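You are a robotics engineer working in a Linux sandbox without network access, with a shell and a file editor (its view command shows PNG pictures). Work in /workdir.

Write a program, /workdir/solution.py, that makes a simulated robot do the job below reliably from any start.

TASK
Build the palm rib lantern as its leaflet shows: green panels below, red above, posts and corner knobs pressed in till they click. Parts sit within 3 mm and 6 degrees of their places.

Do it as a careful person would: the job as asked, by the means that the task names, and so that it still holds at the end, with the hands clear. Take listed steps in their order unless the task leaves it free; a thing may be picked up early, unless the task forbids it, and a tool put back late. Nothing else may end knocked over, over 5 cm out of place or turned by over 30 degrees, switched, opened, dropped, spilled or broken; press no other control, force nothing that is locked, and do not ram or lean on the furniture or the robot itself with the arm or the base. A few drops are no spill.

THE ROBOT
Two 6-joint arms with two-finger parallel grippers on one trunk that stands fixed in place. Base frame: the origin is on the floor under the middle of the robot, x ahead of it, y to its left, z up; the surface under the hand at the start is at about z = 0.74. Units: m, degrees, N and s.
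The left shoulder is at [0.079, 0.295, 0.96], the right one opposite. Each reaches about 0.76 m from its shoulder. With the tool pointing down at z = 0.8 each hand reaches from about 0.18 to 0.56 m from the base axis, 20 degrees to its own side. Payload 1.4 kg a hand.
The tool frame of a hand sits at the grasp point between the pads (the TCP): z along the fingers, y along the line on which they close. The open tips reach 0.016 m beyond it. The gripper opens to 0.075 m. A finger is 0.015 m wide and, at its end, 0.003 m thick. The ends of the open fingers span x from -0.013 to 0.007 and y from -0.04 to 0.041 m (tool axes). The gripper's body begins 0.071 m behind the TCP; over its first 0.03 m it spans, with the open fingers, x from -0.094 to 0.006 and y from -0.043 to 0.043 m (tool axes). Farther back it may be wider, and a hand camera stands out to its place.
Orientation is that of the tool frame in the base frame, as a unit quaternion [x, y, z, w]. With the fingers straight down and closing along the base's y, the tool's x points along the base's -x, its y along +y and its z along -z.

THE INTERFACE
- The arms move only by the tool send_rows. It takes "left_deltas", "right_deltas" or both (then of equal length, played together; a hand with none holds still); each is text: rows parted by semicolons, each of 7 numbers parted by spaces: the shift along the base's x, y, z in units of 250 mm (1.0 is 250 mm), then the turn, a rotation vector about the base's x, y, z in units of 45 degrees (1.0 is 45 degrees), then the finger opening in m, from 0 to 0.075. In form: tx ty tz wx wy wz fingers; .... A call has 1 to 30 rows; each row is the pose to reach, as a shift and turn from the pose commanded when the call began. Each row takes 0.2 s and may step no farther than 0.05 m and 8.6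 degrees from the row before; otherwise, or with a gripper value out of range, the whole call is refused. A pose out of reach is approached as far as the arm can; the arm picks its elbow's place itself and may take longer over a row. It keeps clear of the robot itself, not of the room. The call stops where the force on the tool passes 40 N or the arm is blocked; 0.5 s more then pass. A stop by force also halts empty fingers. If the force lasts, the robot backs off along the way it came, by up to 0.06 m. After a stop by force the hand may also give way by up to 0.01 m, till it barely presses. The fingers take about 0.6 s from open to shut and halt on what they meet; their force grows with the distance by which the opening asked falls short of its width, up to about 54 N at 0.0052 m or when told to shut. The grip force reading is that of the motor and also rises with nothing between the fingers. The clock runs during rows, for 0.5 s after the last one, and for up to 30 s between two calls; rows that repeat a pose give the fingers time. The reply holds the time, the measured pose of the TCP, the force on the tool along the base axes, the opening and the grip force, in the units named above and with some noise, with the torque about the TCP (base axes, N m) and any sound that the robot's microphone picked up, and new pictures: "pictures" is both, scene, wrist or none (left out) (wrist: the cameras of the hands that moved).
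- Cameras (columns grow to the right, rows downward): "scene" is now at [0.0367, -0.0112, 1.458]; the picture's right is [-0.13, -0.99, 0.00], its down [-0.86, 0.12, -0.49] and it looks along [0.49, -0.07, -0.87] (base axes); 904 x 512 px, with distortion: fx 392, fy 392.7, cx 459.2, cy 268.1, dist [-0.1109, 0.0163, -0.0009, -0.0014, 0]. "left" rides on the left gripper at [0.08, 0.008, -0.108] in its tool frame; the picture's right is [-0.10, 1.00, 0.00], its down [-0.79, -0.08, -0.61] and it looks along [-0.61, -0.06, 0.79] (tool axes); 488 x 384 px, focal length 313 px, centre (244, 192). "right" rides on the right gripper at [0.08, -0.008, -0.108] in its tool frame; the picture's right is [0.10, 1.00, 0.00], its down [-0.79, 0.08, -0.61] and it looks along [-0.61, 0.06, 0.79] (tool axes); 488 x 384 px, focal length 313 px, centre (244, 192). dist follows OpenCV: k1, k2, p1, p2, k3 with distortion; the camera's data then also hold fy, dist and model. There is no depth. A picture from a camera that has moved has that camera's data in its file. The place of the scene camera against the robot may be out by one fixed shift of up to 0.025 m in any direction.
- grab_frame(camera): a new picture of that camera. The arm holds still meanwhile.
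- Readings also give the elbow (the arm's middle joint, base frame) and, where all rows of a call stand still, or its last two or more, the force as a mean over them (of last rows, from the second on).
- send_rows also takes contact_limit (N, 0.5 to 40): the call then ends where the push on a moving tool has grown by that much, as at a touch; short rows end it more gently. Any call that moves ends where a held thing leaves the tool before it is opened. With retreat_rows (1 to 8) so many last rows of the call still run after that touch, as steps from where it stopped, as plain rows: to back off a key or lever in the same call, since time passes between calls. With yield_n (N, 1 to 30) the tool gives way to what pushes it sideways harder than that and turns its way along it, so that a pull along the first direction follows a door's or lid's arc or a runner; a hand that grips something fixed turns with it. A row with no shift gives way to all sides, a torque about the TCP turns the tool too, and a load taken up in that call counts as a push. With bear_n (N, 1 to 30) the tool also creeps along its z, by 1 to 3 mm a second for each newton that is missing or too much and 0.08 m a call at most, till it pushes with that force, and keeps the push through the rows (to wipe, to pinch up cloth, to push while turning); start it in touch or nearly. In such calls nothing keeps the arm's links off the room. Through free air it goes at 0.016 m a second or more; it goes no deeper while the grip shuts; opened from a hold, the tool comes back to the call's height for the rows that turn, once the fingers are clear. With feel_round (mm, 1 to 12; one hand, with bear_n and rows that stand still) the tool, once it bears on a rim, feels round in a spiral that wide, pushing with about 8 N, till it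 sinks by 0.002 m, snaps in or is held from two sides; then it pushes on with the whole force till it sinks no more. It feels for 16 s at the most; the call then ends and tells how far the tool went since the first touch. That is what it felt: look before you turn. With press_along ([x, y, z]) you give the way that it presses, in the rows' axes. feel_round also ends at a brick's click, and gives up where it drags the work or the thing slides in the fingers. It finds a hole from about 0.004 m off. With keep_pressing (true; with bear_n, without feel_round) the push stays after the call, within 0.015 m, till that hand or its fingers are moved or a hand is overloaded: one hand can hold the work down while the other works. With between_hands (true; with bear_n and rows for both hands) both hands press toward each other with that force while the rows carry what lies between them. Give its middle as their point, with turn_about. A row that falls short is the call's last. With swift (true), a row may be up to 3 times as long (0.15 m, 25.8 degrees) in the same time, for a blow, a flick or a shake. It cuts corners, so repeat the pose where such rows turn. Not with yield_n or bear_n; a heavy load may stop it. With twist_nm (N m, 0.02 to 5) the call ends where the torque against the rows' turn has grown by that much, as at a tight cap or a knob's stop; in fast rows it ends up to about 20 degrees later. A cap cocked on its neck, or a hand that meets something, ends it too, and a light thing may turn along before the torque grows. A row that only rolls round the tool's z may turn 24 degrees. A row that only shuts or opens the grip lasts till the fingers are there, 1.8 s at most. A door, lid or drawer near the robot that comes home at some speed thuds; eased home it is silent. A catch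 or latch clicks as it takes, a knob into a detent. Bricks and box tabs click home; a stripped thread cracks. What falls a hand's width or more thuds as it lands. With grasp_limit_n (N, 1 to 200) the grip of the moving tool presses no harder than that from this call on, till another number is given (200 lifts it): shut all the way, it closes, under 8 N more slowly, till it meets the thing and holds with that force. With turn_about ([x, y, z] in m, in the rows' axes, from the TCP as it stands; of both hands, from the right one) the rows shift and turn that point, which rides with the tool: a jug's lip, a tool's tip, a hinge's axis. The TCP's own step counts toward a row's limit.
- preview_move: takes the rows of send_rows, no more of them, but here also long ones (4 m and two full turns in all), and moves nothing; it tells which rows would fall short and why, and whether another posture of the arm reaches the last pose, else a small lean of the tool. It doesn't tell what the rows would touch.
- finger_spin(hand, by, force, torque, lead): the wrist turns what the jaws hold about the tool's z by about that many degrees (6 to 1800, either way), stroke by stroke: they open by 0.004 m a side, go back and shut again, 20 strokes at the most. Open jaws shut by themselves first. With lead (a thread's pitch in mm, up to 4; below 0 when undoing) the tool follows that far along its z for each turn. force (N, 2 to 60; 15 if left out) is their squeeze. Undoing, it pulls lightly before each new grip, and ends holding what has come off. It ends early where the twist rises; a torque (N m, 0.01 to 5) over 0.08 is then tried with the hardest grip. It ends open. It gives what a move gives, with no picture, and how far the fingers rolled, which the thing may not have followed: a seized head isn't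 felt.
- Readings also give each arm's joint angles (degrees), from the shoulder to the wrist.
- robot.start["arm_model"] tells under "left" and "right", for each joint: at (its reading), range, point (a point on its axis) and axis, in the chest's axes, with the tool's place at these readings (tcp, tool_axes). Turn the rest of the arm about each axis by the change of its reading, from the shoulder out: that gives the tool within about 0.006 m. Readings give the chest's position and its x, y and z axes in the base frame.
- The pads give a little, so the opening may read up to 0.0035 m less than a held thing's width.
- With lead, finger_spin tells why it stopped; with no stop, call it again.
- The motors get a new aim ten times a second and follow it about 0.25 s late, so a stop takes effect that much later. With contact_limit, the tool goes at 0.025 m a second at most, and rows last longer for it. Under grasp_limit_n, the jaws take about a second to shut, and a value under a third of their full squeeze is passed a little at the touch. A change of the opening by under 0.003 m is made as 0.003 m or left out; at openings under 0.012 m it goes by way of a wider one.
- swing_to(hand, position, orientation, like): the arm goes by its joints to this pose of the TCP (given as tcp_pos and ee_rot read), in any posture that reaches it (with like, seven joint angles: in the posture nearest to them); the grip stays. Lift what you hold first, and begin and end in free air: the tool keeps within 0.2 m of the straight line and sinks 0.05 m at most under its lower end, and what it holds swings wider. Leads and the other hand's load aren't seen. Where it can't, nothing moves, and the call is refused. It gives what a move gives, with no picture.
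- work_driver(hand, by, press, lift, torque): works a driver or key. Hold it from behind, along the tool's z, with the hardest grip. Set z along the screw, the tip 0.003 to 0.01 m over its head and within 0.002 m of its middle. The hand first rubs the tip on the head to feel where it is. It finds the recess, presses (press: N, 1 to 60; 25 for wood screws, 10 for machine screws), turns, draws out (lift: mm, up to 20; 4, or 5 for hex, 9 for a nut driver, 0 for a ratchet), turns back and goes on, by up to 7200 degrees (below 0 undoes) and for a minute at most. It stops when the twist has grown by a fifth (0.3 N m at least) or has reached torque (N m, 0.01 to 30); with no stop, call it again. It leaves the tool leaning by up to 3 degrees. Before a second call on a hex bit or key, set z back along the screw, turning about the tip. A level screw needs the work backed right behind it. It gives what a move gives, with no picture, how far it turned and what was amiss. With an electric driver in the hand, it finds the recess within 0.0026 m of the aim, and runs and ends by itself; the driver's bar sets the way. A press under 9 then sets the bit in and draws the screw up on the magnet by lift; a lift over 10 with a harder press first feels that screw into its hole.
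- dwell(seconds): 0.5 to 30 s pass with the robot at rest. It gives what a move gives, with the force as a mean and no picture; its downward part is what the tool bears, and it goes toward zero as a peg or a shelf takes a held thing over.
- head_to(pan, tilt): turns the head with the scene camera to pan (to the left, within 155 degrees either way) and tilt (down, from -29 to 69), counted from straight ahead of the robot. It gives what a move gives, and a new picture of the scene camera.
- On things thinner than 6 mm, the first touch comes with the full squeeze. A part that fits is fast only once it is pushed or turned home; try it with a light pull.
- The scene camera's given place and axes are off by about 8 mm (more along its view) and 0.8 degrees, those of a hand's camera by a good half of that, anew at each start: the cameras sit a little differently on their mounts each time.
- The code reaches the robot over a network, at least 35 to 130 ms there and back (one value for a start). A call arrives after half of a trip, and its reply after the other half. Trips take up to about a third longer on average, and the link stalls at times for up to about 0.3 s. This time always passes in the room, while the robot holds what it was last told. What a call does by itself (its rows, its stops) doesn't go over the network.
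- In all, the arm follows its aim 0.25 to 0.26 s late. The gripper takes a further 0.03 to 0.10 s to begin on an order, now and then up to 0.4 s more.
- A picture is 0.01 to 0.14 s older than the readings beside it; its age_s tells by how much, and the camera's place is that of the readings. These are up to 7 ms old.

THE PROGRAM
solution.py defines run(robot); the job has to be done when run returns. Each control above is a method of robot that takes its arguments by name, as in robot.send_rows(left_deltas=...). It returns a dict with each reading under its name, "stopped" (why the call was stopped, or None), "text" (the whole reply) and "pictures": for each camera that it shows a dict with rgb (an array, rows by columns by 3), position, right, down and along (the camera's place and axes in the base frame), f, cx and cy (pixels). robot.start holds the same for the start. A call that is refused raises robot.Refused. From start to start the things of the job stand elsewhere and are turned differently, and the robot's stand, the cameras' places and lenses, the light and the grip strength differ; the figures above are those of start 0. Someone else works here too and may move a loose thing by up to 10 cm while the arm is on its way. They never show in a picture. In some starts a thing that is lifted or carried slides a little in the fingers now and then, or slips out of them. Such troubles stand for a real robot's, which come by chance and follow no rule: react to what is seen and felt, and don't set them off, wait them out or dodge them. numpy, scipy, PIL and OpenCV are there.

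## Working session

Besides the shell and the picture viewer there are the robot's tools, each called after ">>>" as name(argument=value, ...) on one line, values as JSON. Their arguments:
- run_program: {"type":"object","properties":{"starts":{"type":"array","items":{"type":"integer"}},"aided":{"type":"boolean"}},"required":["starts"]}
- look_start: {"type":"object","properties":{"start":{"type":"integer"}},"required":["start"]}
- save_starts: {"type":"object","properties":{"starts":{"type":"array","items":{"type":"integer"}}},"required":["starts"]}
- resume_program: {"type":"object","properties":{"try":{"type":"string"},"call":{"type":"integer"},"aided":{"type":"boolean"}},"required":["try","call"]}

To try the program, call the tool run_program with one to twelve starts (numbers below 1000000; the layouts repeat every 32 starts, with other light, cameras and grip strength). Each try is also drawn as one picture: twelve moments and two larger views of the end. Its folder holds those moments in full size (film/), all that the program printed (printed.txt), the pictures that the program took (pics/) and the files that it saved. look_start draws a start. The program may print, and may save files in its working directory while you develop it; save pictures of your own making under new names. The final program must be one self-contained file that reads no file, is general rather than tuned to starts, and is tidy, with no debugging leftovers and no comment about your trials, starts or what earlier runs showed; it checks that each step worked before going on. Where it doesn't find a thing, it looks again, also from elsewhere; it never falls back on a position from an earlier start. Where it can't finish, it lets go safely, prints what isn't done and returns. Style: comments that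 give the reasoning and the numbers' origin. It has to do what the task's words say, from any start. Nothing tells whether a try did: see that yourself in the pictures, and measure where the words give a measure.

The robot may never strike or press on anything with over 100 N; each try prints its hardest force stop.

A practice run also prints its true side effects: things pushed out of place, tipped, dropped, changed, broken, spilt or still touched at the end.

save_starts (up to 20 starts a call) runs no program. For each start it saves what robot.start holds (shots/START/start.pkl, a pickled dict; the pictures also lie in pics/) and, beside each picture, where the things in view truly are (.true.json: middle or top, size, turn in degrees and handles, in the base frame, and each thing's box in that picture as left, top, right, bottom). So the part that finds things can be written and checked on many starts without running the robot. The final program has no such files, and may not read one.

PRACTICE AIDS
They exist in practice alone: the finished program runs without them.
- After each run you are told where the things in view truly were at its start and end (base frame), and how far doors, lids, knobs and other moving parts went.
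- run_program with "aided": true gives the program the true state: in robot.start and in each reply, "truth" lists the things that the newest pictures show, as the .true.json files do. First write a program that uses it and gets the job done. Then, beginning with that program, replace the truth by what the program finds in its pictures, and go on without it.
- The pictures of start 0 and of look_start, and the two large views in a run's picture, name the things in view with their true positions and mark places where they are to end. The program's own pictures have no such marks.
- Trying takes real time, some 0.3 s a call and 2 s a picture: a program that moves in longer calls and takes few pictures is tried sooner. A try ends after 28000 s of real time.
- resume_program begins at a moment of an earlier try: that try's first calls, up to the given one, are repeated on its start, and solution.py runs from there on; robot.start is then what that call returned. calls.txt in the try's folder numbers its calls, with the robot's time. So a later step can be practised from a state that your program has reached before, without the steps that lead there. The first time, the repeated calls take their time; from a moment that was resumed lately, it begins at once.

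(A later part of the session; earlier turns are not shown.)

```bash
cd /workdir; cat src/p8*.py
```

```text
# ------------------------------------------------------------------------- taking and putting

def foot_of(kind):
    """A dozen points round a part's lower end."""
    foot = kind.cloud[kind.cloud[:, 2] < 0.02]
    return foot[::len(foot) // 12]


class Worker(Bench):
    """Takes parts and puts them in their seats."""

    def expect(self, cameras, *things):
        """Looks at things and gives up the first that is missing; a holder comes before its contents."""
        things = [thing for thing in things if thing]
        for thing, there in zip(things, self.look(cameras, *things)):
            if there is False:
                if not isinstance(thing.parent, Arm):
                    self.lose(thing, dropped=tilt_of(thing.pose) > 45)
                    self.empty_places.append((thing.kind, thing.pose[:3, 3]))
                raise Trouble(f"the {thing.kind.name} is not where it was")

    def best_view(self, arm, marks, avoid=None, others=None):
        """True joint angles from which the arm's camera sees most of the marks (points), or None.

        avoid is another camera's place: the two should look across each other's line of sight.
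        """
        target = marks.mean(0)
        views = self.views(arm, target, (0.2, 0.4), (10, 75), 0.4, 1200)
        views = views[arm.apart(views, others) > 0.025]
        cameras = arm.pose_at(views) @ arm.camera.given
        sights = unit(cameras[:, :3, 3] - target)
        # From 35 degrees above, heights still show well and the table lies behind the marks.
        costs = length(cameras[:, :3, 3] - target) / 0.1 + np.maximum(25 - arm.room(views), 0) / 20 + 8 * (sights[:, 2] - 0.57) ** 2
        if avoid is not None:
            costs += 4 * (sights @ unit(avoid - target)) ** 2
        things, blinds = [thing for thing in self.things if thing.parent is not arm], arm.other.blinds()
        own = [SimpleNamespace(kind=kind, pose=shift(y=side * 0.0375)) for side, kind in FINGERS.items()]

        def hindrance(index, limit):
            eye, to_tool = cameras[index][:3, 3], arm.camera.given @ inverse(cameras[index])
            hidden = first_hits(own, arm.camera.given[:3, 3], carry(to_tool, marks))[0] < 1
            if 6 * hidden.mean() < limit:
                hidden |= (first_hits(things, eye, marks)[0] < 0.96) | behind_balls(blinds, eye, marks)
            if 6 * hidden.mean() > limit or arm.gaps(views[index], 0.075, others=others)[0] < 0.025:
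                return np.inf, None
            return 6 * hidden.mean(), views[index]

        return cheapest(np.where(costs.argsort().argsort() < 150, costs, np.inf), hindrance)[2]

    # ---- taking

    def approach(self, plan):
        """Brings the open hand round the part, looking on the way."""
        arm, part = plan.arm, plan.part
        planned, loose = part.pose, part.parent if part.parent in self.parts else part
        loose.loosen_about(shift(*loose.pose[:3, 3]), on_table(1 * MM, 0.3))
        arm.travel(arm.joints_at(backed(part.pose @ plan.take, [STANDOFF])[0]), grip=plan.opening)
        for distance in (0.03, 0, None):
            self.expect([arm.camera], part)
            if length(part.pose[:3, 3] - planned[:3, 3]) > 0.012:
                raise Trouble(f"the {part.kind.name} has been moved")
            if distance is not None:
                arm.glide(backed(part.pose @ plan.take, [distance])[0])
        tight = plan.cost > 4  # such a grip has little room, or lies at the end of the reach
        arm.settle(part.pose @ plan.take, GRIP_POINT[None], (0.7 if tight else 1.2) * MM, tries=4 if tight else 2)

    def seize(self, plan):
        """Shuts the hand on the part, which from then on rides with it."""
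        arm, part = plan.arm, plan.part
        arm.set_grip(0, grasp_limit_n=HANDLING[part.kind].squeeze)
        # The pads centre the part and square it up; its place between them stays as it was.
        pads = shift(*GRIP_POINT)
        off = twist_of(inverse(arm.pose @ pads) @ part.pose @ plan.take @ pads)
        part.put(arm, pads @ nudge(off * [1, 0, 1, 0, 1, 0]) @ inverse(plan.grip @ pads), np.zeros(6))
        part.loosen_about(arm.pose @ pads, spread([1 * MM, 0.4 * MM, 1 * MM], [1, 1.5, 1]))
        arm.held, arm.held_width = part, plan.width
        arm.check_hold()

    def lift(self, arm):
        """Draws the held part straight up till it is free."""
        poses = raised(arm.pose, np.arange(0.02, 0.2, 0.01))
        joints = arm.joints_at(poses)
        joints = joints[np.cumprod(arm.room(joints) > 0) > 0]
        if not len(joints):
            raise Trouble(f"the {arm.held.kind.name} is too far out to be lifted")
        gaps = arm.gaps(joints, load=arm.load())
        arm.glide(poses[np.argmax(np.minimum(gaps, 0.02) - 1e-4 * np.arange(len(gaps)))], step=0.006)

    def hand_across(self, giver):
        """Passes a panel that is held by its rails to the other hand, which takes it as from the rack.

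        The hands meet in a V over the table's middle, where all their joints are far from their ends.
        """
        part = giver.held
        held_out = shift(0.45, 0, 1.02) @ turn("y", -30) @ turn("x", 45 * giver.sign)
        # Of the panel's four like ways round, one has the giver above it and at its far end.
        flips = np.array([shift(z=0.03) @ turn("y", a) @ turn("z", b) @ shift(z=-0.03) for a in (0, 180) for b in (0, 180)])
        tools = flips @ inverse(part.local)
        way = np.argmax(tools[:, 0, 3] + giver.sign * tools[:, 1, 2] * -0.1)
        giver.travel(giver.joints_at(held_out @ tools[way]))
        self.measure_held(giver, None, [giver.camera])
        grip = shift(-10 * MM, 0, 53 * MM) @ pointing(0, 20) @ shift(*-GRIP_POINT)
        plan = SimpleNamespace(part=part, arm=giver.other, take=inverse(flips[way]) @ grip, grip=grip,
                               width=6 * MM, opening=28 * MM, cost=0)
        self.approach(plan)
        self.seize(plan)
        giver.held = None
        giver.set_grip(0.075)
        giver.glide(backed(giver.pose, [STANDOFF])[0], step=0.008)

    # ---- putting

    def over(self, plan, heights):
        """The tool's poses that hold the part so high over its seat."""
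        return shift(z=heights) @ plan.seat.pose @ inverse(plan.part.local)

    def off_seat(self, part, seat):
        return twist_of(inverse(seat.pose) @ part.pose)

    def measure_held(self, arm, parent, cameras):
        """Looks at the held part, which may have slid and swung between the pads, and at what it goes into."""
        part = arm.held
        part.loosen_about(arm.pose @ shift(*GRIP_POINT), spread([1.5 * MM, 0.1 * MM, 1.5 * MM], [0.3, 1.5, 0.3]))
        if parent:
            parent.loosen(on_table(0.3 * MM, 0.2))
        in_hand, in_place = self.look(cameras, part, parent or part)
        if parent and in_place is False:
            self.lose(parent)
            raise Trouble(f"the {parent.kind.name} is not where it was")
        if parent and in_hand is False:
            raise Trouble(f"the {part.kind.name} has shifted in the hand")

    def bring(self, plan):
        """Carries the part to over its seat.  Returns the cameras that can watch it go in."""
        arm, other, hover = plan.arm, plan.arm.other, HANDLING[plan.part.kind].hover
        top = plan.seat.entry + hover
        arm.travel(arm.joints_at(self.over(plan, top)))
        marks = carry(plan.part.pose, foot_of(plan.part.kind))
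        way = arm.joints_at(np.vstack([self.over(plan, np.linspace(0, top, 3)), backed(self.over(plan, plan.drop), [0.04])]))
        view = self.best_view(other, np.vstack([marks, marks - hover * Z]), arm.camera.pose[:3, 3], np.nan_to_num(way))
        if view is None:
            return [arm.camera]
        other.travel(view, grip=0.075)
        return [arm.camera, other.camera]

    def height(self, plan):
        return self.off_seat(plan.part, plan.seat)[2]

    def lower(self, plan, height, push=0.0, aside=None):
        """Lets the part down to a height over its seat; returns the height that it has got to.

        With aside (x, y), it is first raised off what it rests on, and comes down that far to the side.
        """
        start = self.height(plan)
        rise = np.zeros(0) if aside is None else start + np.array([0, 2, 3, 3, 3, 3]) * MM
        fall = np.linspace(np.r_[start, rise][-1], height, 4 + int(min(abs(start - height) / MM, 20 - len(rise))))
        poses = self.over(plan, np.r_[rise, fall, [height] * 4])
        if aside is not None:
            poses[2:, :2, 3] += aside
        plan.arm.shiver(poses, 0.45, push)
        return self.height(plan)

    def slide_in(self, plan):
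        """Lowers the part by stages, short ones at the mouth; False if it does not find its way in.

        The arm gives 0.4 N per millimetre that it is kept from going, so a stage presses but lightly.
        The mouths catch a part from 1.5 mm off, so six tries that far round the aim double the range.
        """
        entry = plan.seat.entry
        stages = [entry - depth * MM for depth in (5, 15, 25, 35, 65, 100) if entry - depth * MM > plan.drop + 2 * MM]
        asides = [None, *ring(1.5 * MM, 0, sides=6)[[0, 2, 4, 1, 3, 5], :2]]
        for height in stages + [plan.drop]:
            allowed = height + (3 * MM if height > entry - 6 * MM else 5 * MM)
            if not any(self.lower(plan, height, aside=aside) < allowed for aside in asides):
                # A panel is in its grooves only below the pegs and the flare, 30 mm down.
                if self.height(plan) > entry - (0.03 if plan.part.kind in PANELS.values() else 0.007):
                    return False
                self.lower(plan, height, push=6)
        if not plan.drop:
            self.lower(plan, 0, push=2.5)
        return True

    def back_up(self, plan):
        plan.arm.glide(self.over(plan, plan.seat.entry + HANDLING[plan.part.kind].hover), step=0.006)

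    def insert(self, plan, cameras):
        """Lines the part up over its seat in two steps, with a look before each, and lets it down."""
        arm, entry = plan.arm, plan.seat.entry
        for _ in range(4):
            for height, within in ((entry + 6 * MM, 2 * MM), (entry + 3 * MM, 0.6 * MM)):
                self.measure_held(plan.arm, plan.seat.parent, cameras)
                arm.settle(self.over(plan, height), carry(plan.part.local, foot_of(plan.part.kind)), within)
            if self.height(plan) < entry + 7 * MM and self.slide_in(plan):
                return
            print(f"The {plan.part.kind.name} hangs {self.height(plan) / MM:.0f} mm over its seat.")
            self.back_up(plan)
        raise Trouble(f"the {plan.part.kind.name} does not go into its seat")

    def press(self, plan, since):
        """Presses ever harder till a snap is heard after the given call.

        The push leans a little towards the lantern's middle, so that the base cannot tip over its edge.
        """
        way = unit(-Z + 0.08 * unit((plan.seat.parent.pose[:3, 3] - plan.seat.pose[:3, 3]) * [1, 1, 0]))

        def clicked():
            return any("snap" in sound or "click" in sound for sound in self.sounds[since:])

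        for force in (16, 22, 28, 34, 40):
            if clicked():
                break
            plan.arm.glide(self.over(plan, 0))
            if not plan.arm.pulse(force * way):
                break
        return clicked()

    def press_home(self, plan, cameras, since):
        """Presses a post or a knob in and lets go.  One that has not clicked is taken afresh later."""
        presses = self.unclicked.pop(plan.part, 0) + 1
        if not self.press(plan, since):
            self.unclicked[plan.part] = presses
            plan.arm.glide(self.over(plan, 0))
            self.measure_held(plan.arm, self.base, cameras)
            if self.height(plan) > plan.seat.entry - 3 * MM:
                self.back_up(plan)
                raise Trouble(f"the {plan.part.kind.name} has missed its seat")
        self.release(plan)

    def release(self, plan):
        """Opens the hand and draws it back; the part is taken to stand in its seat."""
        arm, part, seat = plan.arm, plan.part, plan.seat
        arm.glide(self.over(plan, max(self.height(plan), 0)))  # unstrained, so that the hand does not spring
        if seat.parent:
            part.put(seat.parent, seat.local, IN_SEAT[BASE])
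        else:
            part.put(None, seat.local @ nudge(self.off_seat(part, seat) * [1, 1, 0, 0, 0, 1]), on_table(3 * MM, 3))
        arm.held = None
        arm.set_grip(arm.held_width + 8 * MM)
        arm.glide(backed(arm.pose, [0.04])[0], step=0.008)

    def leave(self, plan, cameras):
        """Lets go of a part that has no click, and looks whether it is down in its seat.

        Lifted out again it could jam and take the lantern along, so it is only ever pushed on down.
        """
        for attempt in range(3):
            self.release(plan)
            self.expect(cameras, plan.seat.parent, plan.part)
            if self.height(plan) < 5 * MM:  # seen edge-on, a panel's height is good to 4 mm only
                return
            if attempt == 2 or self.height(plan) < plan.drop:
                break
            plan.arm.glide(plan.part.pose @ plan.grip, step=0.008)
            self.seize(plan)
            self.lower(plan, plan.drop, push=6)
        self.faults.append(f"a {plan.part.kind.name} seems to stand {self.height(plan) / MM:.0f} mm too high")

    def put(self, plan):
        """Puts the held part in its seat."""
        cameras = self.bring(plan)
        since = len(self.sounds)
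        self.insert(plan, cameras)
        if plan.seat.clicks:
            self.press_home(plan, cameras, since)
        else:
            self.leave(plan, cameras)

    def set_down(self, plan):
        """Puts the held part on the table, where a millimetre does not matter.

        The base is slid there: held by one side, it is too heavy to be lifted.
        """
        arm, part = plan.arm, plan.part
        if part is not self.base:
            arm.travel(arm.joints_at(self.over(plan, HANDLING[part.kind].hover)))
            self.measure_held(arm, None, [arm.camera])
        arm.glide(self.over(plan, plan.drop + (1 if part is self.base else 4) * MM), step=0.008)
        self.lower(plan, plan.drop, push=0 if plan.drop else 1.5)
        self.release(plan)
        self.expect([arm.camera], part)

    def carry_out(self, plan):
        arm, part = plan.arm, plan.part
        arm.other.park()
        if arm.held is None:
            in_lantern = part.parent is self.base
            self.approach(plan)
            self.seize(plan)
            if in_lantern:
                return self.press_home(plan, [arm.camera], len(self.sounds))
            if part is not self.base:
                self.lift(arm)
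        if plan.seat.parent:
            self.put(plan)
        elif part.kind in PANELS.values():
            self.hand_across(arm)
        else:
            self.set_down(plan)
```

```bash
cd /workdir; cat src/p9*.py
```

```text
# ------------------------------------------------------------------------------------- the job

def leaflet_seats(base):
    """The lantern's seats in the order of the leaflet's steps."""
    corners = shift(*(CORNERS * POST_AT * MM).T)
    walls = turn("z", [0, 90, 180, 270]) @ shift(y=POST_AT * MM)
    middle = [np.eye(4)]
    foot = BASE_TOP - TENON
    shoulder, peg = foot + POST_SHOULDER, foot + POST_LENGTH
    deck = shoulder + FRAME_TOP
    # Kind, places, height of its underside when home, and height at which it first meets something.
    steps = [(CUP, middle, RECESS_FLOOR, BASE_TOP), (CANDLE, middle, RECESS_FLOOR + CUP_FLOOR, RECESS_FLOOR + 22),
             (POST, corners, foot, BASE_TOP), (PANELS[GREEN], walls, BASE_TOP, peg),
             (PANELS[RED], walls, BASE_TOP + PANEL_HEIGHT, peg), (FRAME, middle, shoulder, peg),
             (KNOB, corners, deck, peg), (ROOF, middle, deck - ROOF_PLUG, deck)]
    return [Seat(kind, base, shift(z=home * MM) @ place, (first - home) * MM, clicks=kind in (POST, KNOB))
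            for kind, places, home, first in steps for place in places]


class Job(Worker):
    """Makes room, slides the base to where both hands reach all over it, and follows the leaflet."""

    def __init__(self, robot):
        super().__init__(robot)
        self.seats += leaflet_seats(self.base)
        self.steps = list(dict.fromkeys(seat.kind for seat in self.seats))
        self.fetched = []  # parts that have been put down nearer by
        self.searched = 0  # how often each place has been searched in vain

    def loose(self):
        return [part for part in self.parts if part.parent is None and part not in self.lost]

    def spare(self, kind):
        return [part for part in self.of_kind(kind) if part.parent is not self.base or part in self.lost]

    def overlook(self):
        """Clears the scene camera's view, and finds again what is not where it was."""
        self.park()
        self.overview = self.take_picture(self.head)
        for part in self.loose():
            # Nothing is learnt from this coarse view, whose errors would be the same each time.
            share = self.observe(part, self.overview, self.head, enough=2)
            evidence = self.evidence(part, self.overview, self.head)
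            if evidence is not None and evidence < (0.7 if share is not None and share < 0.5 else 0):
                self.lose(part)
        self.search_picture(self.overview, self.head)
        if not self.lost and not any(arm.held for arm in self.arms):
            self.fence(self.overview)

    def peer(self, marks):
        """Brings a free hand's camera to where it sees the marks, and returns it; None if it cannot."""
        arm = self.arms[int(marks[:, 1].mean() < 0)]
        arm = arm.other if arm.held else arm
        if not arm.other.held:
            arm.other.park()
        view = self.best_view(arm, marks)
        if view is None:
            return None
        arm.travel(view, grip=0.075)
        return arm.camera

    def inspect(self, parts):
        """Looks closely at parts that seem out of reach, as the scene camera places them to 5 mm only."""
        for part in parts:
            top = part.kind.cloud[part.kind.cloud[:, 2] > 0.6 * part.kind.cloud[:, 2].max()]
            camera = not isinstance(part.parent, Arm) and self.peer(carry(part.pose, top[::1 + len(top) // 20]))
            if camera:
                (part.parent or part).loosen(on_table(3 * MM, 1))
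                self.expect([camera], part.parent, part)

    def hunt(self, part):
        """Searches with the hands' cameras, first where the scene camera cannot see."""
        places = np.array(box(np.arange(0.2, 0.8, 0.08), np.arange(-0.6, 0.5, 0.08), [TABLE]))
        patches = places[:, None] + np.array(box(*[np.linspace(-0.04, 0.04, 5)] * 2, [0.01]))
        before_wall = self.wall.kind.gaps(self.wall.pose, patches.reshape(-1, 3)).reshape(len(places), -1) > 0
        hidden = (before_wall & ~self.bare(patches)).mean(1)
        last = part.pose[:3, 3] if part.pose[2, 3] else [0.4, 0, 0]  # a part that was never seen is at the origin
        nearness = length((places - last)[:, :2]) / (1 if part.pose[2, 3] else 3)
        chosen = np.argsort(nearness / 0.1 - 2 * np.minimum(hidden, 0.5) + 3 * self.searched)[:16]
        self.searched = self.searched + np.isin(np.arange(len(places)), chosen)
        for index in chosen:
            camera = self.peer(patches[index, ::2])
            if camera:
                self.look([camera])
                self.search_picture(*self.shots[0], places[index, :2, None] + [-0.16, 0.16])
            if part not in self.lost:
                self.searched = 0
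                return
        raise Trouble(f"the {part.kind.name} is nowhere to be seen")

    # ---- making room

    def crowding(self, spot, part, pose):
        """Whether a part at this pose is in the way of the base's slide to the spot, or of the hands there."""
        cloud = carry(pose, part.kind.cloud) * [1, 1, 0] + (TABLE + 0.01) * Z
        way = between(self.base.pose, spot, np.linspace(0, 1, 12))
        slide = min(BASE.gaps(step, cloud).min() for step in way[1:])
        return slide < 0.012 or (part.kind in HANDLING and BASE.gaps(spot, cloud.mean(0)[None])[0] < 0.05)

    def work_spot(self):
        """Where the lantern is best built.  The hands reach least far at its top; both reach all of it
        when it stands about 0.34 m out, midway between the shoulders and square to them."""
        quarter = turn("z", 90 * np.round(yaw_of(self.base.pose) / 90))
        places = np.array(box(np.arange(0.31, 0.42, 0.01), np.arange(-0.09, 0.091, 0.015), [TABLE]))
        others = [part for part in self.loose() if part is not self.base]
        racks = self.of_kind(POST_RACK, PANEL_RACK)

        def trouble(index, _):
            spot = shift(*places[index]) @ quarter
            if not self.bare(carry(spot, np.array(box(*[np.linspace(-0.08, 0.08, 7)] * 2, [0]))), self.things).all():
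                return np.inf, None
            blockers = [part for part in others if self.crowding(spot, part, part.pose)]
            room = min(rack.kind.gaps(rack.pose, carry(spot, BASE.cloud)).min() for rack in racks)
            if set(blockers) & set(racks):
                return np.inf, None
            return len(blockers) + (max(0.05 - room, 0) / 0.02) ** 2, spot

        spot = cheapest(length((places[:, :2] - [0.34, 0]) / [0.035, 0.04]) ** 2, trouble)[2]
        if spot is None:
            raise Trouble("there is no room to build the lantern")
        return spot

    def open_places(self, part, spot):
        """Seats on bare table near the part, with room round them and clear of the lantern's spot."""
        places = np.array(box(np.arange(0.26, 0.54, 0.02), np.arange(-0.56, 0.56, 0.02), [TABLE]))
        reach = length(part.kind.cloud[:, :2]).max()
        around = np.vstack([ring(radius, 0, sides=16) for radius in (reach / 2, reach + 0.012)])
        places = places[self.bare(places[:, None] + around, [part]).all(1)]
        room = np.min([other.kind.gaps(other.pose, (places[:, None] + around + 0.01 * Z).reshape(-1, 3)).reshape(len(places), -1).min(1)
                       for other in self.things if other is not part and len(other.kind.blocks)], 0)
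        places = places[(room > max(0.013, 0.043 - reach)) & (length(places - spot[:3, 3]) > reach + 0.14)]
        seats = []
        for place in places[np.argsort(length(places - part.pose[:3, 3]) + np.abs(places[:, 0] - 0.38))]:
            pose = shift(*place) @ turn("z", yaw_of(part.pose))
            if (len(seats) < 8 and all(length(place - seat.pose[:3, 3]) > 0.05 for seat in seats)
                    and not self.crowding(spot, part, pose)):
                seats.append(Seat(part.kind, None, pose))
        return seats

    def plan_aside(self, part, spot):
        """A plan to put a part into its rack, or on the table clear of the lantern's spot."""
        racked = part.kind in (POST, *PANELS.values())
        seats = self.free_seats(part.kind, False) if racked else self.open_places(part, spot)
        return choose(self.arms, part, seats) if seats else None

    def shut_in(self, part, spot):
        """Whether a lantern at the spot would keep the hands from the part."""
        if length(part.pose[:3, 3] - spot[:3, 3]) > 0.25:
            return False
        things = self.things
        self.things = things + [SimpleNamespace(kind=LANTERN, pose=spot)]
        plan = choose(self.arms, part, [Seat(part.kind, None, part.pose)])
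        self.things = things
        return plan is None

    def next_for_base(self, spot):
        """The next move towards having the base at the spot, or None when it is there."""
        off = twist_of(inverse(spot) @ self.base.pose)
        if length(off[:2]) < 0.015 and abs(np.degrees(off[5])) < 8:
            return None
        blockers = [part for part in self.loose() if part is not self.base and part.kind in HANDLING
                    and self.crowding(spot, part, part.pose)]
        for plan in (self.plan_aside(part, spot) for part in blockers):
            if plan:
                return plan
        if blockers:
            self.inspect(blockers)
            raise Trouble(f"the {blockers[0].kind.name} cannot be put out of the base's way")
        for part in self.loose():
            plan = part is not self.base and part.kind in HANDLING and self.shut_in(part, spot) and self.plan_aside(part, spot)
            if plan:
                return plan
        plan = choose(self.arms, self.base, [Seat(BASE, None, spot)], turning=False)
        if not plan:
            self.inspect([self.base])
            raise Trouble("the base cannot be reached")
        return plan

    # ---- building

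    def next_for(self, kind):
        """The next move towards filling the seats for a kind of part, the far ones first; None when all are done."""
        held = [arm.held for arm in self.arms if arm.held]
        for part, presses in self.unclicked.items():
            if part.parent is self.base and part not in self.lost and presses < 3 and not held:
                plan = choose(self.arms, part, [Seat(part.kind, self.base, part.local, 0.015, clicks=True)], turning=False)
                if plan:
                    return plan
        seats = self.free_seats(kind, True)
        if not seats:
            return None
        parts = held or [part for part in self.spare(kind) if part not in self.lost]
        for part in parts:
            flat = tilt_of(part.pose) > 45 if not held else part.parent.held_width > 0.05
            plan = kind in PANELS.values() and flat and choose(self.arms, part, [Seat(kind, None, part.pose)], turning=False)
            if plan:
                return plan
        for seat in sorted(seats, key=lambda seat: -seat.pose[0, 3]):
            best = None
            for part in sorted(parts, key=lambda part: length(part.pose[:3, 3] - seat.pose[:3, 3])):
                best = choose(self.arms, part, [seat], best.cost - 0.3 if best else np.inf) or best
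            if best and (best.cost < 5 or best.part.parent or best.part in self.fetched):
                return best
        # Where no one grip suits both ends, the part is put down nearer by and taken afresh.
        for part in parts:
            plan = self.fetched.count(part) < 2 and self.plan_aside(part, self.base.pose)
            if plan:
                self.fetched.append(part)
                return plan
        if best:
            return best
        self.inspect(parts)
        raise Trouble(f"no {kind.name} can be reached")

    def get_clear(self):
        """After a trouble: gets the hands out into free air, with whatever they hold."""
        for arm in self.arms:
            if arm.gaps(arm.joints, load=arm.load())[0] > (0.05 if self.lost else 0.015):
                continue
            if arm.held:
                self.lift(arm)
            else:
                arm.set_grip(min(arm.opening + 0.008, 0.075))
                way_out = backed(arm.pose, [0.04, 0.03, 0.02, 0.01, 0])
                arm.glide(way_out[np.argmax(arm.room(arm.joints_at(way_out)) > 0)], step=0.008)

    def persist(self, kind, next_move):
        """Carries out moves till none is left, looking over the table before each one."""
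        failures, troubled = 0, False
        while True:
            try:
                if troubled:
                    troubled = False
                    self.get_clear()
                self.overlook()
                for part in self.lost[:]:
                    # A large thing that is not known could be run into.  A knob can wait till it is needed,
                    # as those that are missed stand behind the racks' contents.
                    if part in self.lost and (part.kind is not KNOB or kind is KNOB and set(self.spare(kind)) <= set(self.lost)):
                        self.hunt(part)
                plan = next_move()
                if plan is None:
                    return
                self.carry_out(plan)
                if plan.seat.parent is self.base:
                    failures = 0
            except (Trouble, self.robot.Refused) as trouble:
                failures, troubled = failures + 1, True
                print(f"Trouble: {trouble}.")
                if failures > 5:
                    raise Trouble(f"no headway with the {kind.name}") from trouble

    def prepare(self):
        self.survey()
        for arm in self.arms[::-1]:
            self.calibrate(arm)
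        self.overlook()

    def place_base(self):
        spot = self.work_spot()
        self.persist(BASE, lambda: self.next_for_base(spot))

    def build(self):
        for kind in self.steps:
            self.persist(kind, functools.partial(self.next_for, kind))

    def put_back(self):
        """Puts what is still held into its rack or on the table."""
        for arm in self.arms:
            plan = arm.held and self.plan_aside(arm.held, self.base.pose)
            if plan:
                self.carry_out(plan)

    def let_go(self):
        """Lets go of what could not be put back, as low as it will go."""
        for arm in self.arms:
            if arm.held:
                poses = raised(arm.pose, -np.arange(0, 0.3, 0.004))
                joints = arm.joints_at(poses)
                free = (arm.room(joints) > 0) & (arm.gaps(np.nan_to_num(joints), load=arm.load()) > 0)
                arm.glide(poses[max(np.argmin(free) - 1, 0)], step=0.006)
                arm.held.hand_over(None)
                arm.held = None
                arm.set_grip(arm.held_width + 0.015)

    def finish(self):
        """Leaves the hands empty and clear of the work, and tells what is not done."""
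        for step in (self.get_clear, self.put_back, self.let_go, self.get_clear, self.park):
            try:
                step()
            except (Trouble, self.robot.Refused) as trouble:
                print(f"Trouble: {trouble}.")
        self.faults += [f"a {part.kind.name} has not clicked" for part in self.unclicked]
        for kind in self.steps:
            missing = len(self.free_seats(kind, True))
            if missing:
                self.faults.append(f"{missing} x {kind.name} not put in")
        print("Not done: " + "; ".join(self.faults) + "." if self.faults else "The lantern is built.")


def run(robot):
    job = Job(robot)
    try:
        job.prepare()
        job.place_base()
        job.build()
    except (Trouble, robot.Refused) as trouble:
        print(f"Giving up: {trouble}.")
    job.finish()
```

```bash
cd /workdir; cat dev/dry.py; echo ------; cat dev/dryall.sh; echo ------; cat dev/harness.py; echo ------; cat dev/x4.py; echo ------; cat dev/x5.py; echo -----; cat dev/mk.sh; echo -----; cat dev/replay.py; echo ----; cat dev/ed.py
```

```text
# offline dry run of the plans on saved layouts: dry.py n...
exec(open('/workdir/dev/replay.py').read())
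SEED=int(os.environ.get('SEED',0))
_n0=_names
def _names(): return {'kind':ROOF,**{k:v for k,v in _n0().items() if k!='kind'}}
def offline(n):
    c='/tmp/laycache/ck_0000_%d.pkl'%n; os.makedirs('/tmp/laycache',exist_ok=True); os.chdir('/tmp/laycache')
    if not os.path.exists(c):
        b=offline0(n); b.call=None; b.pic=b.overview.data; save(b,n)
    b=load(c,Fake); b.overview=Picture(b.pic); b.overview.blinds=np.zeros((0,4)); rng=np.random.default_rng(SEED*100+n)
    for a in b.arms:
        a.errors=a.errors if not SEED else pickle.load(open('/workdir/dev/cals.pkl','rb'))[SEED-1][1].copy(); a.read=a.reading_for(a.PARKED); a.correct(np.zeros(30)); a.read_pose=a.command=tool_pose(a.sign,a.read)
    b.fence(b.overview); b.steps=leaflet_steps(b.base); b.faults=[]; b.inspect=lambda p: None; return b
def offline0(n):
    old=glob.glob('/workdir/runs/00[89]_start%d/log.pkl'%n)
    if old: o=pickle.load(open(old[0],'rb'))[-1][4]
    else:
        for d in [d for d in sorted(glob.glob('/workdir/runs/0[2-9]?_start%d'%n))[::-1] if os.path.exists(d+'/log.pkl')]:
            log=readlog(os.path.basename(d)); k=[k for k in log if log[k][1].get('camera')=='scene' and 'truth' in log[k][2]]
            if k and k[0]<20: o=reply_at(os.path.basename(d),k[0],log); break
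    class R: start=pickle.load(open('/workdir/shots/0/start.pkl','rb')); Refused=Exception
    b=Job(Spy(R)); b.call=lambda name,**k:{'pictures':{'scene':o['pictures']['scene']}}
    for a in b.arms: a.read=a.reading_for(a.PARKED); a.correct(np.zeros(30)); a.read_pose=a.command=tool_pose(a.sign,a.read)
    b.survey(); b.base,=b.of_kind(BASE); b.overview.data=o['pictures']['scene']
    tr=[t for t in o['truth'] if t['name']=='lantern base'][0]; d=shift(*(np.array(tr['centre'][:2])-b.base.pose[:2,3]))
    for t in b.parts:
        if t.parent is None and t not in b.lost: t.local=d@t.local
    b.head.error=inverse(b.head.given)@d@b.head.pose; b.fence(b.overview)
    b.steps=leaflet_steps(b.base); return b
def tell(p): return '%s%s:%.1f/%d%s'%(p.part.kind.name[:3],p.arm.side[0].upper(),p.cost,round(np.degrees(np.arccos(-p.grip[2,2]))),'/d%d'%round(p.drop*1e3) if p.drop else '')+('' if p.goal.parent else '>%d,%d'%tuple(p.goal.pose[:2,3]*1e3))
def fake(b,p):
    p.part.put(p.seat.parent,p.seat.local,np.zeros(6))
    if p.goal.parent: b.fitted[p.goal]=p.part
if __name__=='__main__':
  for n in map(int,sys.argv[1:]):
    try: b=offline(n)
    except (NameError,FileNotFoundError): print(n,'no data'); continue
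    out=[]; t0=time.time()
    try:
        spot=b.work_spot()
        for k in range(8):
            p=b.next_for_base(spot)
            if not p: break
            out.append(tell(p)); fake(b,p)
        for kind,seats in b.steps:
            for k in range(8):
                free=[s for s in seats if s not in b.fitted]
                if not free or not [t for t in b.of_kind(kind) if t not in b.lost and t not in b.fitted.values()]: break
                try: p=b.next_for(kind,free)
                except Trouble as e: out.append('!!%s %s'%(e,[(t.pose[:2,3]*1e3).round().tolist() for t in b.of_kind(kind) if t not in b.lost and t not in b.fitted.values()])); break
                out.append(tell(p)); fake(b,p)
    except Trouble as e: out.append('!!%s'%e)
    topview(b,'/tmp/top%d.png'%n); print(n,'%.0fs'%(time.time()-t0),*out,flush=True)
------
#!/bin/bash
cd /workdir; export OMP_NUM_THREADS=1 OPENBLAS_NUM_THREADS=1
python3 dev/dry.py $(seq 0 15) > /tmp/d1.txt 2>&1 &
python3 dev/dry.py $(seq 16 31) > /tmp/d2.txt 2>&1; wait; cat /tmp/d1.txt /tmp/d2.txt > /tmp/d.txt
python3 - <<'E'
import re
for l in open('/tmp/d.txt'):
    w=l.split(); i=l.find('!!')
    print(*w[:2],*[x for x in (l[:i] if i>=0 else l).split()[2:] if '>' in x or (re.search(r':([\d.]+)',x) and float(re.search(r':([\d.]+)',x)[1])>5)], l[i:].strip()[:110] if i>=0 else '')
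E
------


# ---- dev harness: call log, checkpoints, overlays
import pickle, os, time, sys
_G = globals()
def _names():
    d = {k: v for k, v in _G.items() if isinstance(v, (type, Kind))}
    d.update({f'PANELS{k}': v for k, v in PANELS.items()}); d.update({f'FINGERS{k}': v for k, v in FINGERS.items()})
    return d
class _P(pickle.Pickler):
    def persistent_id(s, o):
        if isinstance(o, (type, Kind)): return s.ids.get(id(o))
        if isinstance(o, Spy): return 'robot'
        if isinstance(o, Picture): return 'none'
class _U(pickle.Unpickler):
    def persistent_load(s, k): return s.robot if k == 'robot' else None if k == 'none' else _names()[k]
class Spy:
    def __init__(s, robot, n=0): s.r = robot; s.start = robot.start; s.Refused = robot.Refused; s.n = n; s.truth = {}; s.t0 = time.time(); s.t = 0; s.wait = 0
    def __getattr__(s, name):
        def f(**kw):
            w0 = time.time(); o = getattr(s.r, name)(**kw); s.wait += time.time() - w0; s.n += 1; s.t = o.get('t', s.t); s.last = o
            with open('log.pkl', 'ab') as fh: pickle.dump((s.n, name, kw, {k: ({c: {a: b for a, b in d.items() if a != 'rgb'} for c, d in v.items()} if k == 'pictures' and v else v) for k, v in o.items()}), fh)
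            if 'truth' in o and o.get('pictures'): s.truth = o['truth']
            extra = {k: v for k, v in o.items() if not k.startswith(('left_', 'right_', 'chest', 'head', 'left j', 'right j')) and k not in ('t', 'text', 'pictures', 'truth', 'stops so far') and not k.startswith('stopped in') and v}
            if extra: print('   #%d %s %s' % (s.n, name, extra))
            return o
        return f
def save(bench, tag):
    with open(f'ck_{bench.robot.n:04d}_{tag}.pkl', 'wb') as f:
        p = _P(f); p.ids = {id(v): k for k, v in _names().items()}; p.dump(bench)
def load(path, robot):
    with open(path, 'rb') as f:
        u = _U(f); u.robot = Spy(robot, int(os.path.basename(path).split('_')[1])); return u.load()
_look = Bench.look
_obs = World.observe; _sh = {}
def _spy_obs(self, thing, *a, **k):
    r = _obs(self, thing, *a, **k); _sh.setdefault(thing, []).append(r if r is None else round(float(r), 2)); return r
World.observe = _spy_obs
VERBOSE = True
def _spy_look(self, cameras, *wanted):
    camera = cameras[0]
    before = {t: inverse(camera.pose) @ t.pose for t in self.things}
    self.asked = (cameras, wanted); save(self, 'look'); _sh.clear(); n0 = self.robot.n
    r = _look(self, cameras, *wanted); n = self.robot.n
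    if OVERLAYS:
        for k, (pic, c) in enumerate(self.shots): cv2.imwrite(f'ov_{n0 + 1 + k:04d}.jpg', overlay(self, pic, c, s=2 if c.arm else 1), [1, 85])
    if VERBOSE: print('  look #%d' % (n0 + 1), *[c.arm.side if c.arm else 'scene' for c in cameras], *['| %s %s %s' % (t.kind.name, _sh.get(t), np.array2string(mmdeg(twist_of(inverse(before[t]) @ inverse(camera.pose) @ t.pose)), precision=1) if s else s) for t, s in dict(zip(wanted, r)).items() if t in before and t.kind.name != 'finger'])
    return r
OVERLAYS = False
Bench.look = _spy_look
_fit = Bench.fit_shots
def _spy_fit(self, thing, **k):
    r = _fit(self, thing, **k)
    if k.get('enough') == 0.85 and 'doubt' not in k: print('  cal #%d %s %s %s' % (self.robot.n, self.shots[0][1].arm.side, thing.kind.name, r))
    return r
Bench.fit_shots = _spy_fit
def where(t): return '%s %s yaw %.1f tilt %.1f' % (t.kind.name, (t.pose[:3, 3] * 1e3).round(1), yaw_of(t.pose), tilt_of(t.pose))
def forces(arm): o = arm.bench.robot.last; return 'F %s op %.1f gf %s' % (o.get(arm.side + '_mean force', o[arm.side + '_wrist_force']), arm.opening * 1e3, o[arm.side + '_finger_force'])
------

# ---- whole job with checkpoints before each move
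CK = None
VERBOSE = True
sys.stdout = open('dev.txt', 'w', buffering=1)
def tell(p): return '%s %s cost %.1f pitch %d drop %d' % (p.part.kind.name, p.arm.side, p.cost, round(np.degrees(np.arccos(-p.grip[2, 2]))), round(p.drop * 1e3)) + ' from %d,%d' % tuple(p.part.pose[:2, 3] * 1e3) + ' to %d,%d' % tuple(p.seat.pose[:2, 3] * 1e3)
_over = Job.overlook
def _spy_over(self):
    save(self, 'step'); _over(self)
    if self.lost: print('  lost:', [t.kind.name for t in self.lost])
Job.overlook = _spy_over
_carry = Worker.carry_out
def _spy_carry(self, plan):
    print('== #%d t=%.0f real=%.0f wait=%.0f cpu=%.0f' % (self.robot.n, self.robot.t, time.time() - self.robot.t0, self.robot.wait, time.process_time()), tell(plan)); sys.stdout.flush()
    _carry(self, plan)
    print('   done, off seat', mmdeg(self.off_seat(plan.part, plan.seat)))
Worker.carry_out = _spy_carry
_lower = Worker.lower
def _spy_lower(self, plan, height, push=0.0, aside=None):
    r = _lower(self, plan, height, push, aside)
    if VERBOSE: print('     lower #%d to %.1f push %.1f %s ->' % (self.robot.n, height * 1e3, push, 'circle 0' if aside is None else 'PECK %s' % (aside * 1e3)), mmdeg(self.off_seat(plan.part, plan.seat)), forces(plan.arm))
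    return r
Worker.lower = _spy_lower
def run(robot):
    if CK: job = load(glob.glob(CK)[0], robot); job.robot = job.robot if isinstance(job.robot, Spy) else None
    else:
        job = Job(Spy(robot)); job.prepare(); print(*[where(t) for t in job.loose()], 'lost', len(job.lost), sep='; ')
    try:
        if not any(t.parent is job.base for t in job.parts): job.place_base()
        job.build(); print("ALL DONE")
    except Trouble as e: print("GAVE UP", e)
    finally: save(job, 'end')
    job.finish()
import glob
------

_seize = Worker.seize
def _spy_seize(self, plan):
    print('   dome centre in tool', (carry(inverse(plan.arm.pose) @ plan.part.pose, np.array([[0, 0, .015]]))[0] * 1e3).round(1), where(plan.part), plan.arm.read)
    try: _seize(self, plan)
    finally:
        print('   seized', forces(plan.arm), 'lean %.0f' % np.degrees(np.arcsin(plan.take[2, 1])))
Worker.seize = _spy_seize
OVERLAYS = True
def run(robot):
    job = load(glob.glob('/workdir/runs/032_start16/ck_0035_step.pkl')[0], robot)
    Thing(job, DECK_FRONT, np.eye(4), np.zeros(6))
    knob = max(job.of_kind(KNOB), key=lambda k: k.pose[0, 3]); far = knob.pose
    try:
        job.overlook()
        plan = job.plan_aside(knob, job.base.pose)
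        job.carry_out(plan)
    except Trouble as e: print('Trouble', e); job.get_clear()
    job.park()
-----
#!/bin/bash
# mk.sh [dev tail files]: without arguments builds the final program
cd /workdir; cat src/p*.py > solution.py
if [ $# -gt 0 ]; then cat dev/dbg.py dev/harness.py "$@" >> solution.py; fi
python3 -m py_compile solution.py
-----
# offline: exec this; readlog(run), relook(run, n) -> bench, camera, wanted, picture as at look #n
exec(open('/workdir/dev/load.py').read())
exec(open('/workdir/dev/harness.py').read().split('_look = Bench.look')[0]); exec('def where' + open('/workdir/dev/harness.py').read().split('def where')[1])
def rundir(run): return glob.glob('/workdir/runs/%03d_*' % run)[0] if isinstance(run, int) else '/workdir/runs/' + run
def readlog(run):
    out = {}
    with open(rundir(run) + '/log.pkl', 'rb') as f:
        while True:
            try: e = pickle.load(f); out[e[0]] = e[1:]
            except EOFError: return out
class Fake:
    start = None; Refused = Exception
def reply_at(run, n, log=None):
    log = log or readlog(run); o = log[n][2]
    k = sum(1 for m in log if m < n and log[m][2].get('pictures'))
    fs = sorted([f for f in glob.glob(rundir(run) + '/pics/*.png') if not os.path.basename(f).startswith('000_')], key=lambda f: int(os.path.basename(f).split('_')[0]))
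    fs = fs[-sum(1 for m in log if log[m][2].get('pictures')):]
    for c, d in (o.get('pictures') or {}).items():
        assert c in fs[k]; d['rgb'] = cv2.imread(fs[k])[..., ::-1].copy()
    return o
def relook(run, n):
    """bench, cameras, wanted as before the look whose first picture is call n"""
    b = load(rundir(run) + '/ck_%04d_look.pkl' % (n - 1), Fake); log = readlog(run); k = [n]
    def call(name, **kw):
        o = reply_at(run, k[0], log); k[0] += 1
        for a in b.arms:
            if a.side + '_tcp_pos' in o: a.take_readings(o)
        return o
    b.call = call
    if not any(t.kind is DECK_FRONT for t in b.things): Thing(b, DECK_FRONT, np.eye(4), np.zeros(6))
    return (b,) + b.asked
----
def sub(f,a,b):
    f=f if '/' in f else __import__('glob').glob('/workdir/src/%s_*.py'%f)[0]
    s=open(f).read(); assert s.count(a)==1,(f,a,s.count(a)); open(f,'w').write(s.replace(a,b))
def cut(f,a,z,b):
    """replaces from the start of a up to (not including) z"""
    f=f if '/' in f else __import__('glob').glob('/workdir/src/%s_*.py'%f)[0]
    s=open(f).read(); assert s.count(a)==1,(f,a,s.count(a)); i=s.index(a); j=s.index(z,i+1) if z else len(s); open(f,'w').write(s[:i]+b+s[j:])
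```

```bash
cd /workdir; cat dev/surv.py; echo ------; cat dev/dbg.py; echo -----; cat dev/ov.py; ls; ls runs | tail -30; ls /tmp/laycache | head -3; df -h /workdir | tail -1
```

```text
__name__='x'
exec(open('/workdir/dev/dry.py').read())
part=int(sys.argv[1]); pics=[]
for d in sorted(glob.glob('/workdir/runs/0[0-3]?_start*')):
    if not os.path.exists(d+'/log.pkl'): continue
    run=os.path.basename(d)
    if run[:3] in('008','009'): pics.append((run,lambda d=d: pickle.load(open(d+'/log.pkl','rb'))[-1][4]))
    elif run[:3] in ('029','030','031','032'):
        log=readlog(run); k=[k for k in log if log[k][1].get('camera')=='scene' and 'truth' in log[k][2]]
        if k and k[0]<20: pics.append((run,lambda run=run,k=k[0]: reply_at(run,k)))
_p=propose; rec=[]
def propose_(kind,*a):
    r=_p(kind,*a); rec.append([kind,r[:3],[]]); return r
_o=World.observe
def ob(self,t,*a,**k):
    r=_o(self,t,*a,**k); rec[-1][2].append((r,self.evidence(t,*a[:2]))); return r

out=[]
for run,get in pics[part::2]:
    o=get(); rec.clear()
    class R: start=pickle.load(open('/workdir/shots/0/start.pkl','rb')); Refused=Exception
    b=Job(Spy(R)); b.call=lambda name,**k:{'pictures':{'scene':o['pictures']['scene']}}
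    for a in b.arms: a.read=a.reading_for(a.PARKED); a.correct(np.zeros(30)); a.read_pose=a.command=tool_pose(a.sign,a.read)
    b.survey()
    tr=[t for t in o['truth'] if t['name']=='lantern base'][0]; d=np.array(tr['centre'][:2])-b.base.pose[:2,3]
    names={'top frame':'top frame','base':'lantern base','roof':'lantern roof','cup':'candle cup','candle':'battery candle','knob':'corner knob'}
    bad=[]
    for t in b.parts:
        if t.parent is None and t not in b.lost and t.kind.name in names:
            e=min([length(np.array(x['centre'][:2])-t.pose[:2,3]-d) for x in o['truth'] if x['name']==names[t.kind.name]],default=None)
            if t.kind is not KNOB and (e is None or e>0.02): bad.append((t.kind.name,((t.pose[:2,3]+d)*1e3).round().tolist(),e))
    print(run,'lost',[t.kind.name for t in b.lost],'bad',bad,[((t.pose[:2,3]+d)*1e3).round().astype(int).tolist() for t in b.of_kind(KNOB) if t not in b.lost],flush=True)
------


# ---- dev only
np.set_printoptions(precision=2, suppress=True, linewidth=200)
def overlay(world, picture, camera, things=None, s=2, flip=None, match=True):
    im = cv2.resize(picture.rgb.astype(np.uint8)[..., ::-1], None, fx=s, fy=s, interpolation=cv2.INTER_CUBIC)
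    for th in things or world.things:
        o = Outline(th, world.things, picture, camera.pose)
        if not len(o.points): continue
        seen = inverse(camera.pose) @ th.pose
        off, found = o.match(picture, seen, 2)
        uv = picture.project(carry(seen, o.points))
        for p, b, f, d in zip(uv, o.bold, found, off):
            good = f and abs(d) < 1.2
            col = ((0, 255, 0) if good else (0, 0, 255)) if b else ((255, 255, 0) if good else (255, 0, 255))
            cv2.circle(im, tuple((((p + .5) * s - .5) * 16).astype(int)), 10 if s < 3 else 22, col, -1, cv2.LINE_AA, 4)
    if flip is None: flip = camera.arm is not None
    return im[::-1, ::-1].copy() if flip else im
def sheet(ims, cols, name):
    h = max(a.shape[0] for a in ims); w = max(a.shape[1] for a in ims)
    ims = [cv2.copyMakeBorder(a, 0, h - a.shape[0], 0, w - a.shape[1], 0) for a in ims]
    while len(ims) % cols: ims.append(ims[0] * 0)
    cv2.imwrite(name, np.vstack([np.hstack(ims[i:i + cols]) for i in range(0, len(ims), cols)]))
def mmdeg(t): return np.r_[t[:3] * 1e3, np.degrees(t[3:])]
def picdata(path):
    import json
    d = json.load(open(path[:-4] + '.json')); d['rgb'] = cv2.imread(path)[..., ::-1].copy(); return d
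def topview(b, name=None, arms=(), s=700):
    im = np.full((int(.9 * s), int(1.4 * s), 3), 255, np.uint8)
    uv = lambda P: np.c_[(.65 - P[:, 1]) * s, (.9 - P[:, 0]) * s].astype(np.int32)
    for k in range(10): cv2.line(im, (0, int(k * .1 * s)), (2000, int(k * .1 * s)), (225, 225, 225))
    for k in range(15): cv2.line(im, (int((k * .1 + .05) * s), 0), (int((k * .1 + .05) * s), 2000), (225, 225, 225))
    for t in b.things:
        for r in t.kind.blocks:
            cv2.polylines(im, [cv2.convexHull(uv(carry(t.pose, r[:3] + np.array(box(*[(-h, h) for h in r[3:6]])))))], True, (0, 0, 200) if t.kind.name == 'wall' else (0, 120, 0) if t.kind.name[0] == 'g' else (0, 0, 0))
    cv2.line(im, (0, int((.9 - .152) * s)), (2000, int((.9 - .152) * s)), (200, 0, 0))
    for arm, j in arms:
        for p in uv(carry(arm.pose_at(j), hand_balls(arm.sign, .04)[:, :3])): cv2.circle(im, tuple(p), 1, (200, 0, 200))
    if name: cv2.imwrite(name, im)
    return im
-----
# ov.py run n... : overlays after redoing the looks that begin at these calls
exec(open('/workdir/dev/replay.py').read())
_obs=World.observe; _sh={}
def _o(self,t,*a,**k):
    r=_obs(self,t,*a,**k); _sh.setdefault(t,[]).append(r if r is None else round(float(r),2)); return r
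World.observe=_o
ims=[]; run=sys.argv[1]
for n in sys.argv[2:]:
    if '_' in n: run=n; continue
    b,cams,w=relook(run,int(n)); _sh.clear()
    try: r=b.look(cams,*w)
    except Exception as e: r=repr(e)
    print(n,r,[(t.kind.name,_sh.get(t)) for t in w])
    ims+=[overlay(b,p,c) for p,c in b.shots]
sheet(ims,2,'/tmp/m.png')
__pycache__
dev
pics
runs
shots
solution.py
src
start0
030_start30
030_start31
031_start0
032_start10
032_start16
032_start20
032_start26
032_start27
032_start28
032_start3
032_start31
032_start4
032_start5
032_start6
032_start8
033_start16
034_start16
035_start16
036_start12
036_start16
036_start26
036_start33
036_start39
036_start4
036_start41
036_start42
036_start46
036_start5
036_start57
036_start61
ck_0000_0.pkl
ck_0000_1.pkl
ck_0000_10.pkl
/dev/vda        252G  9.1G   73G  12% /
```

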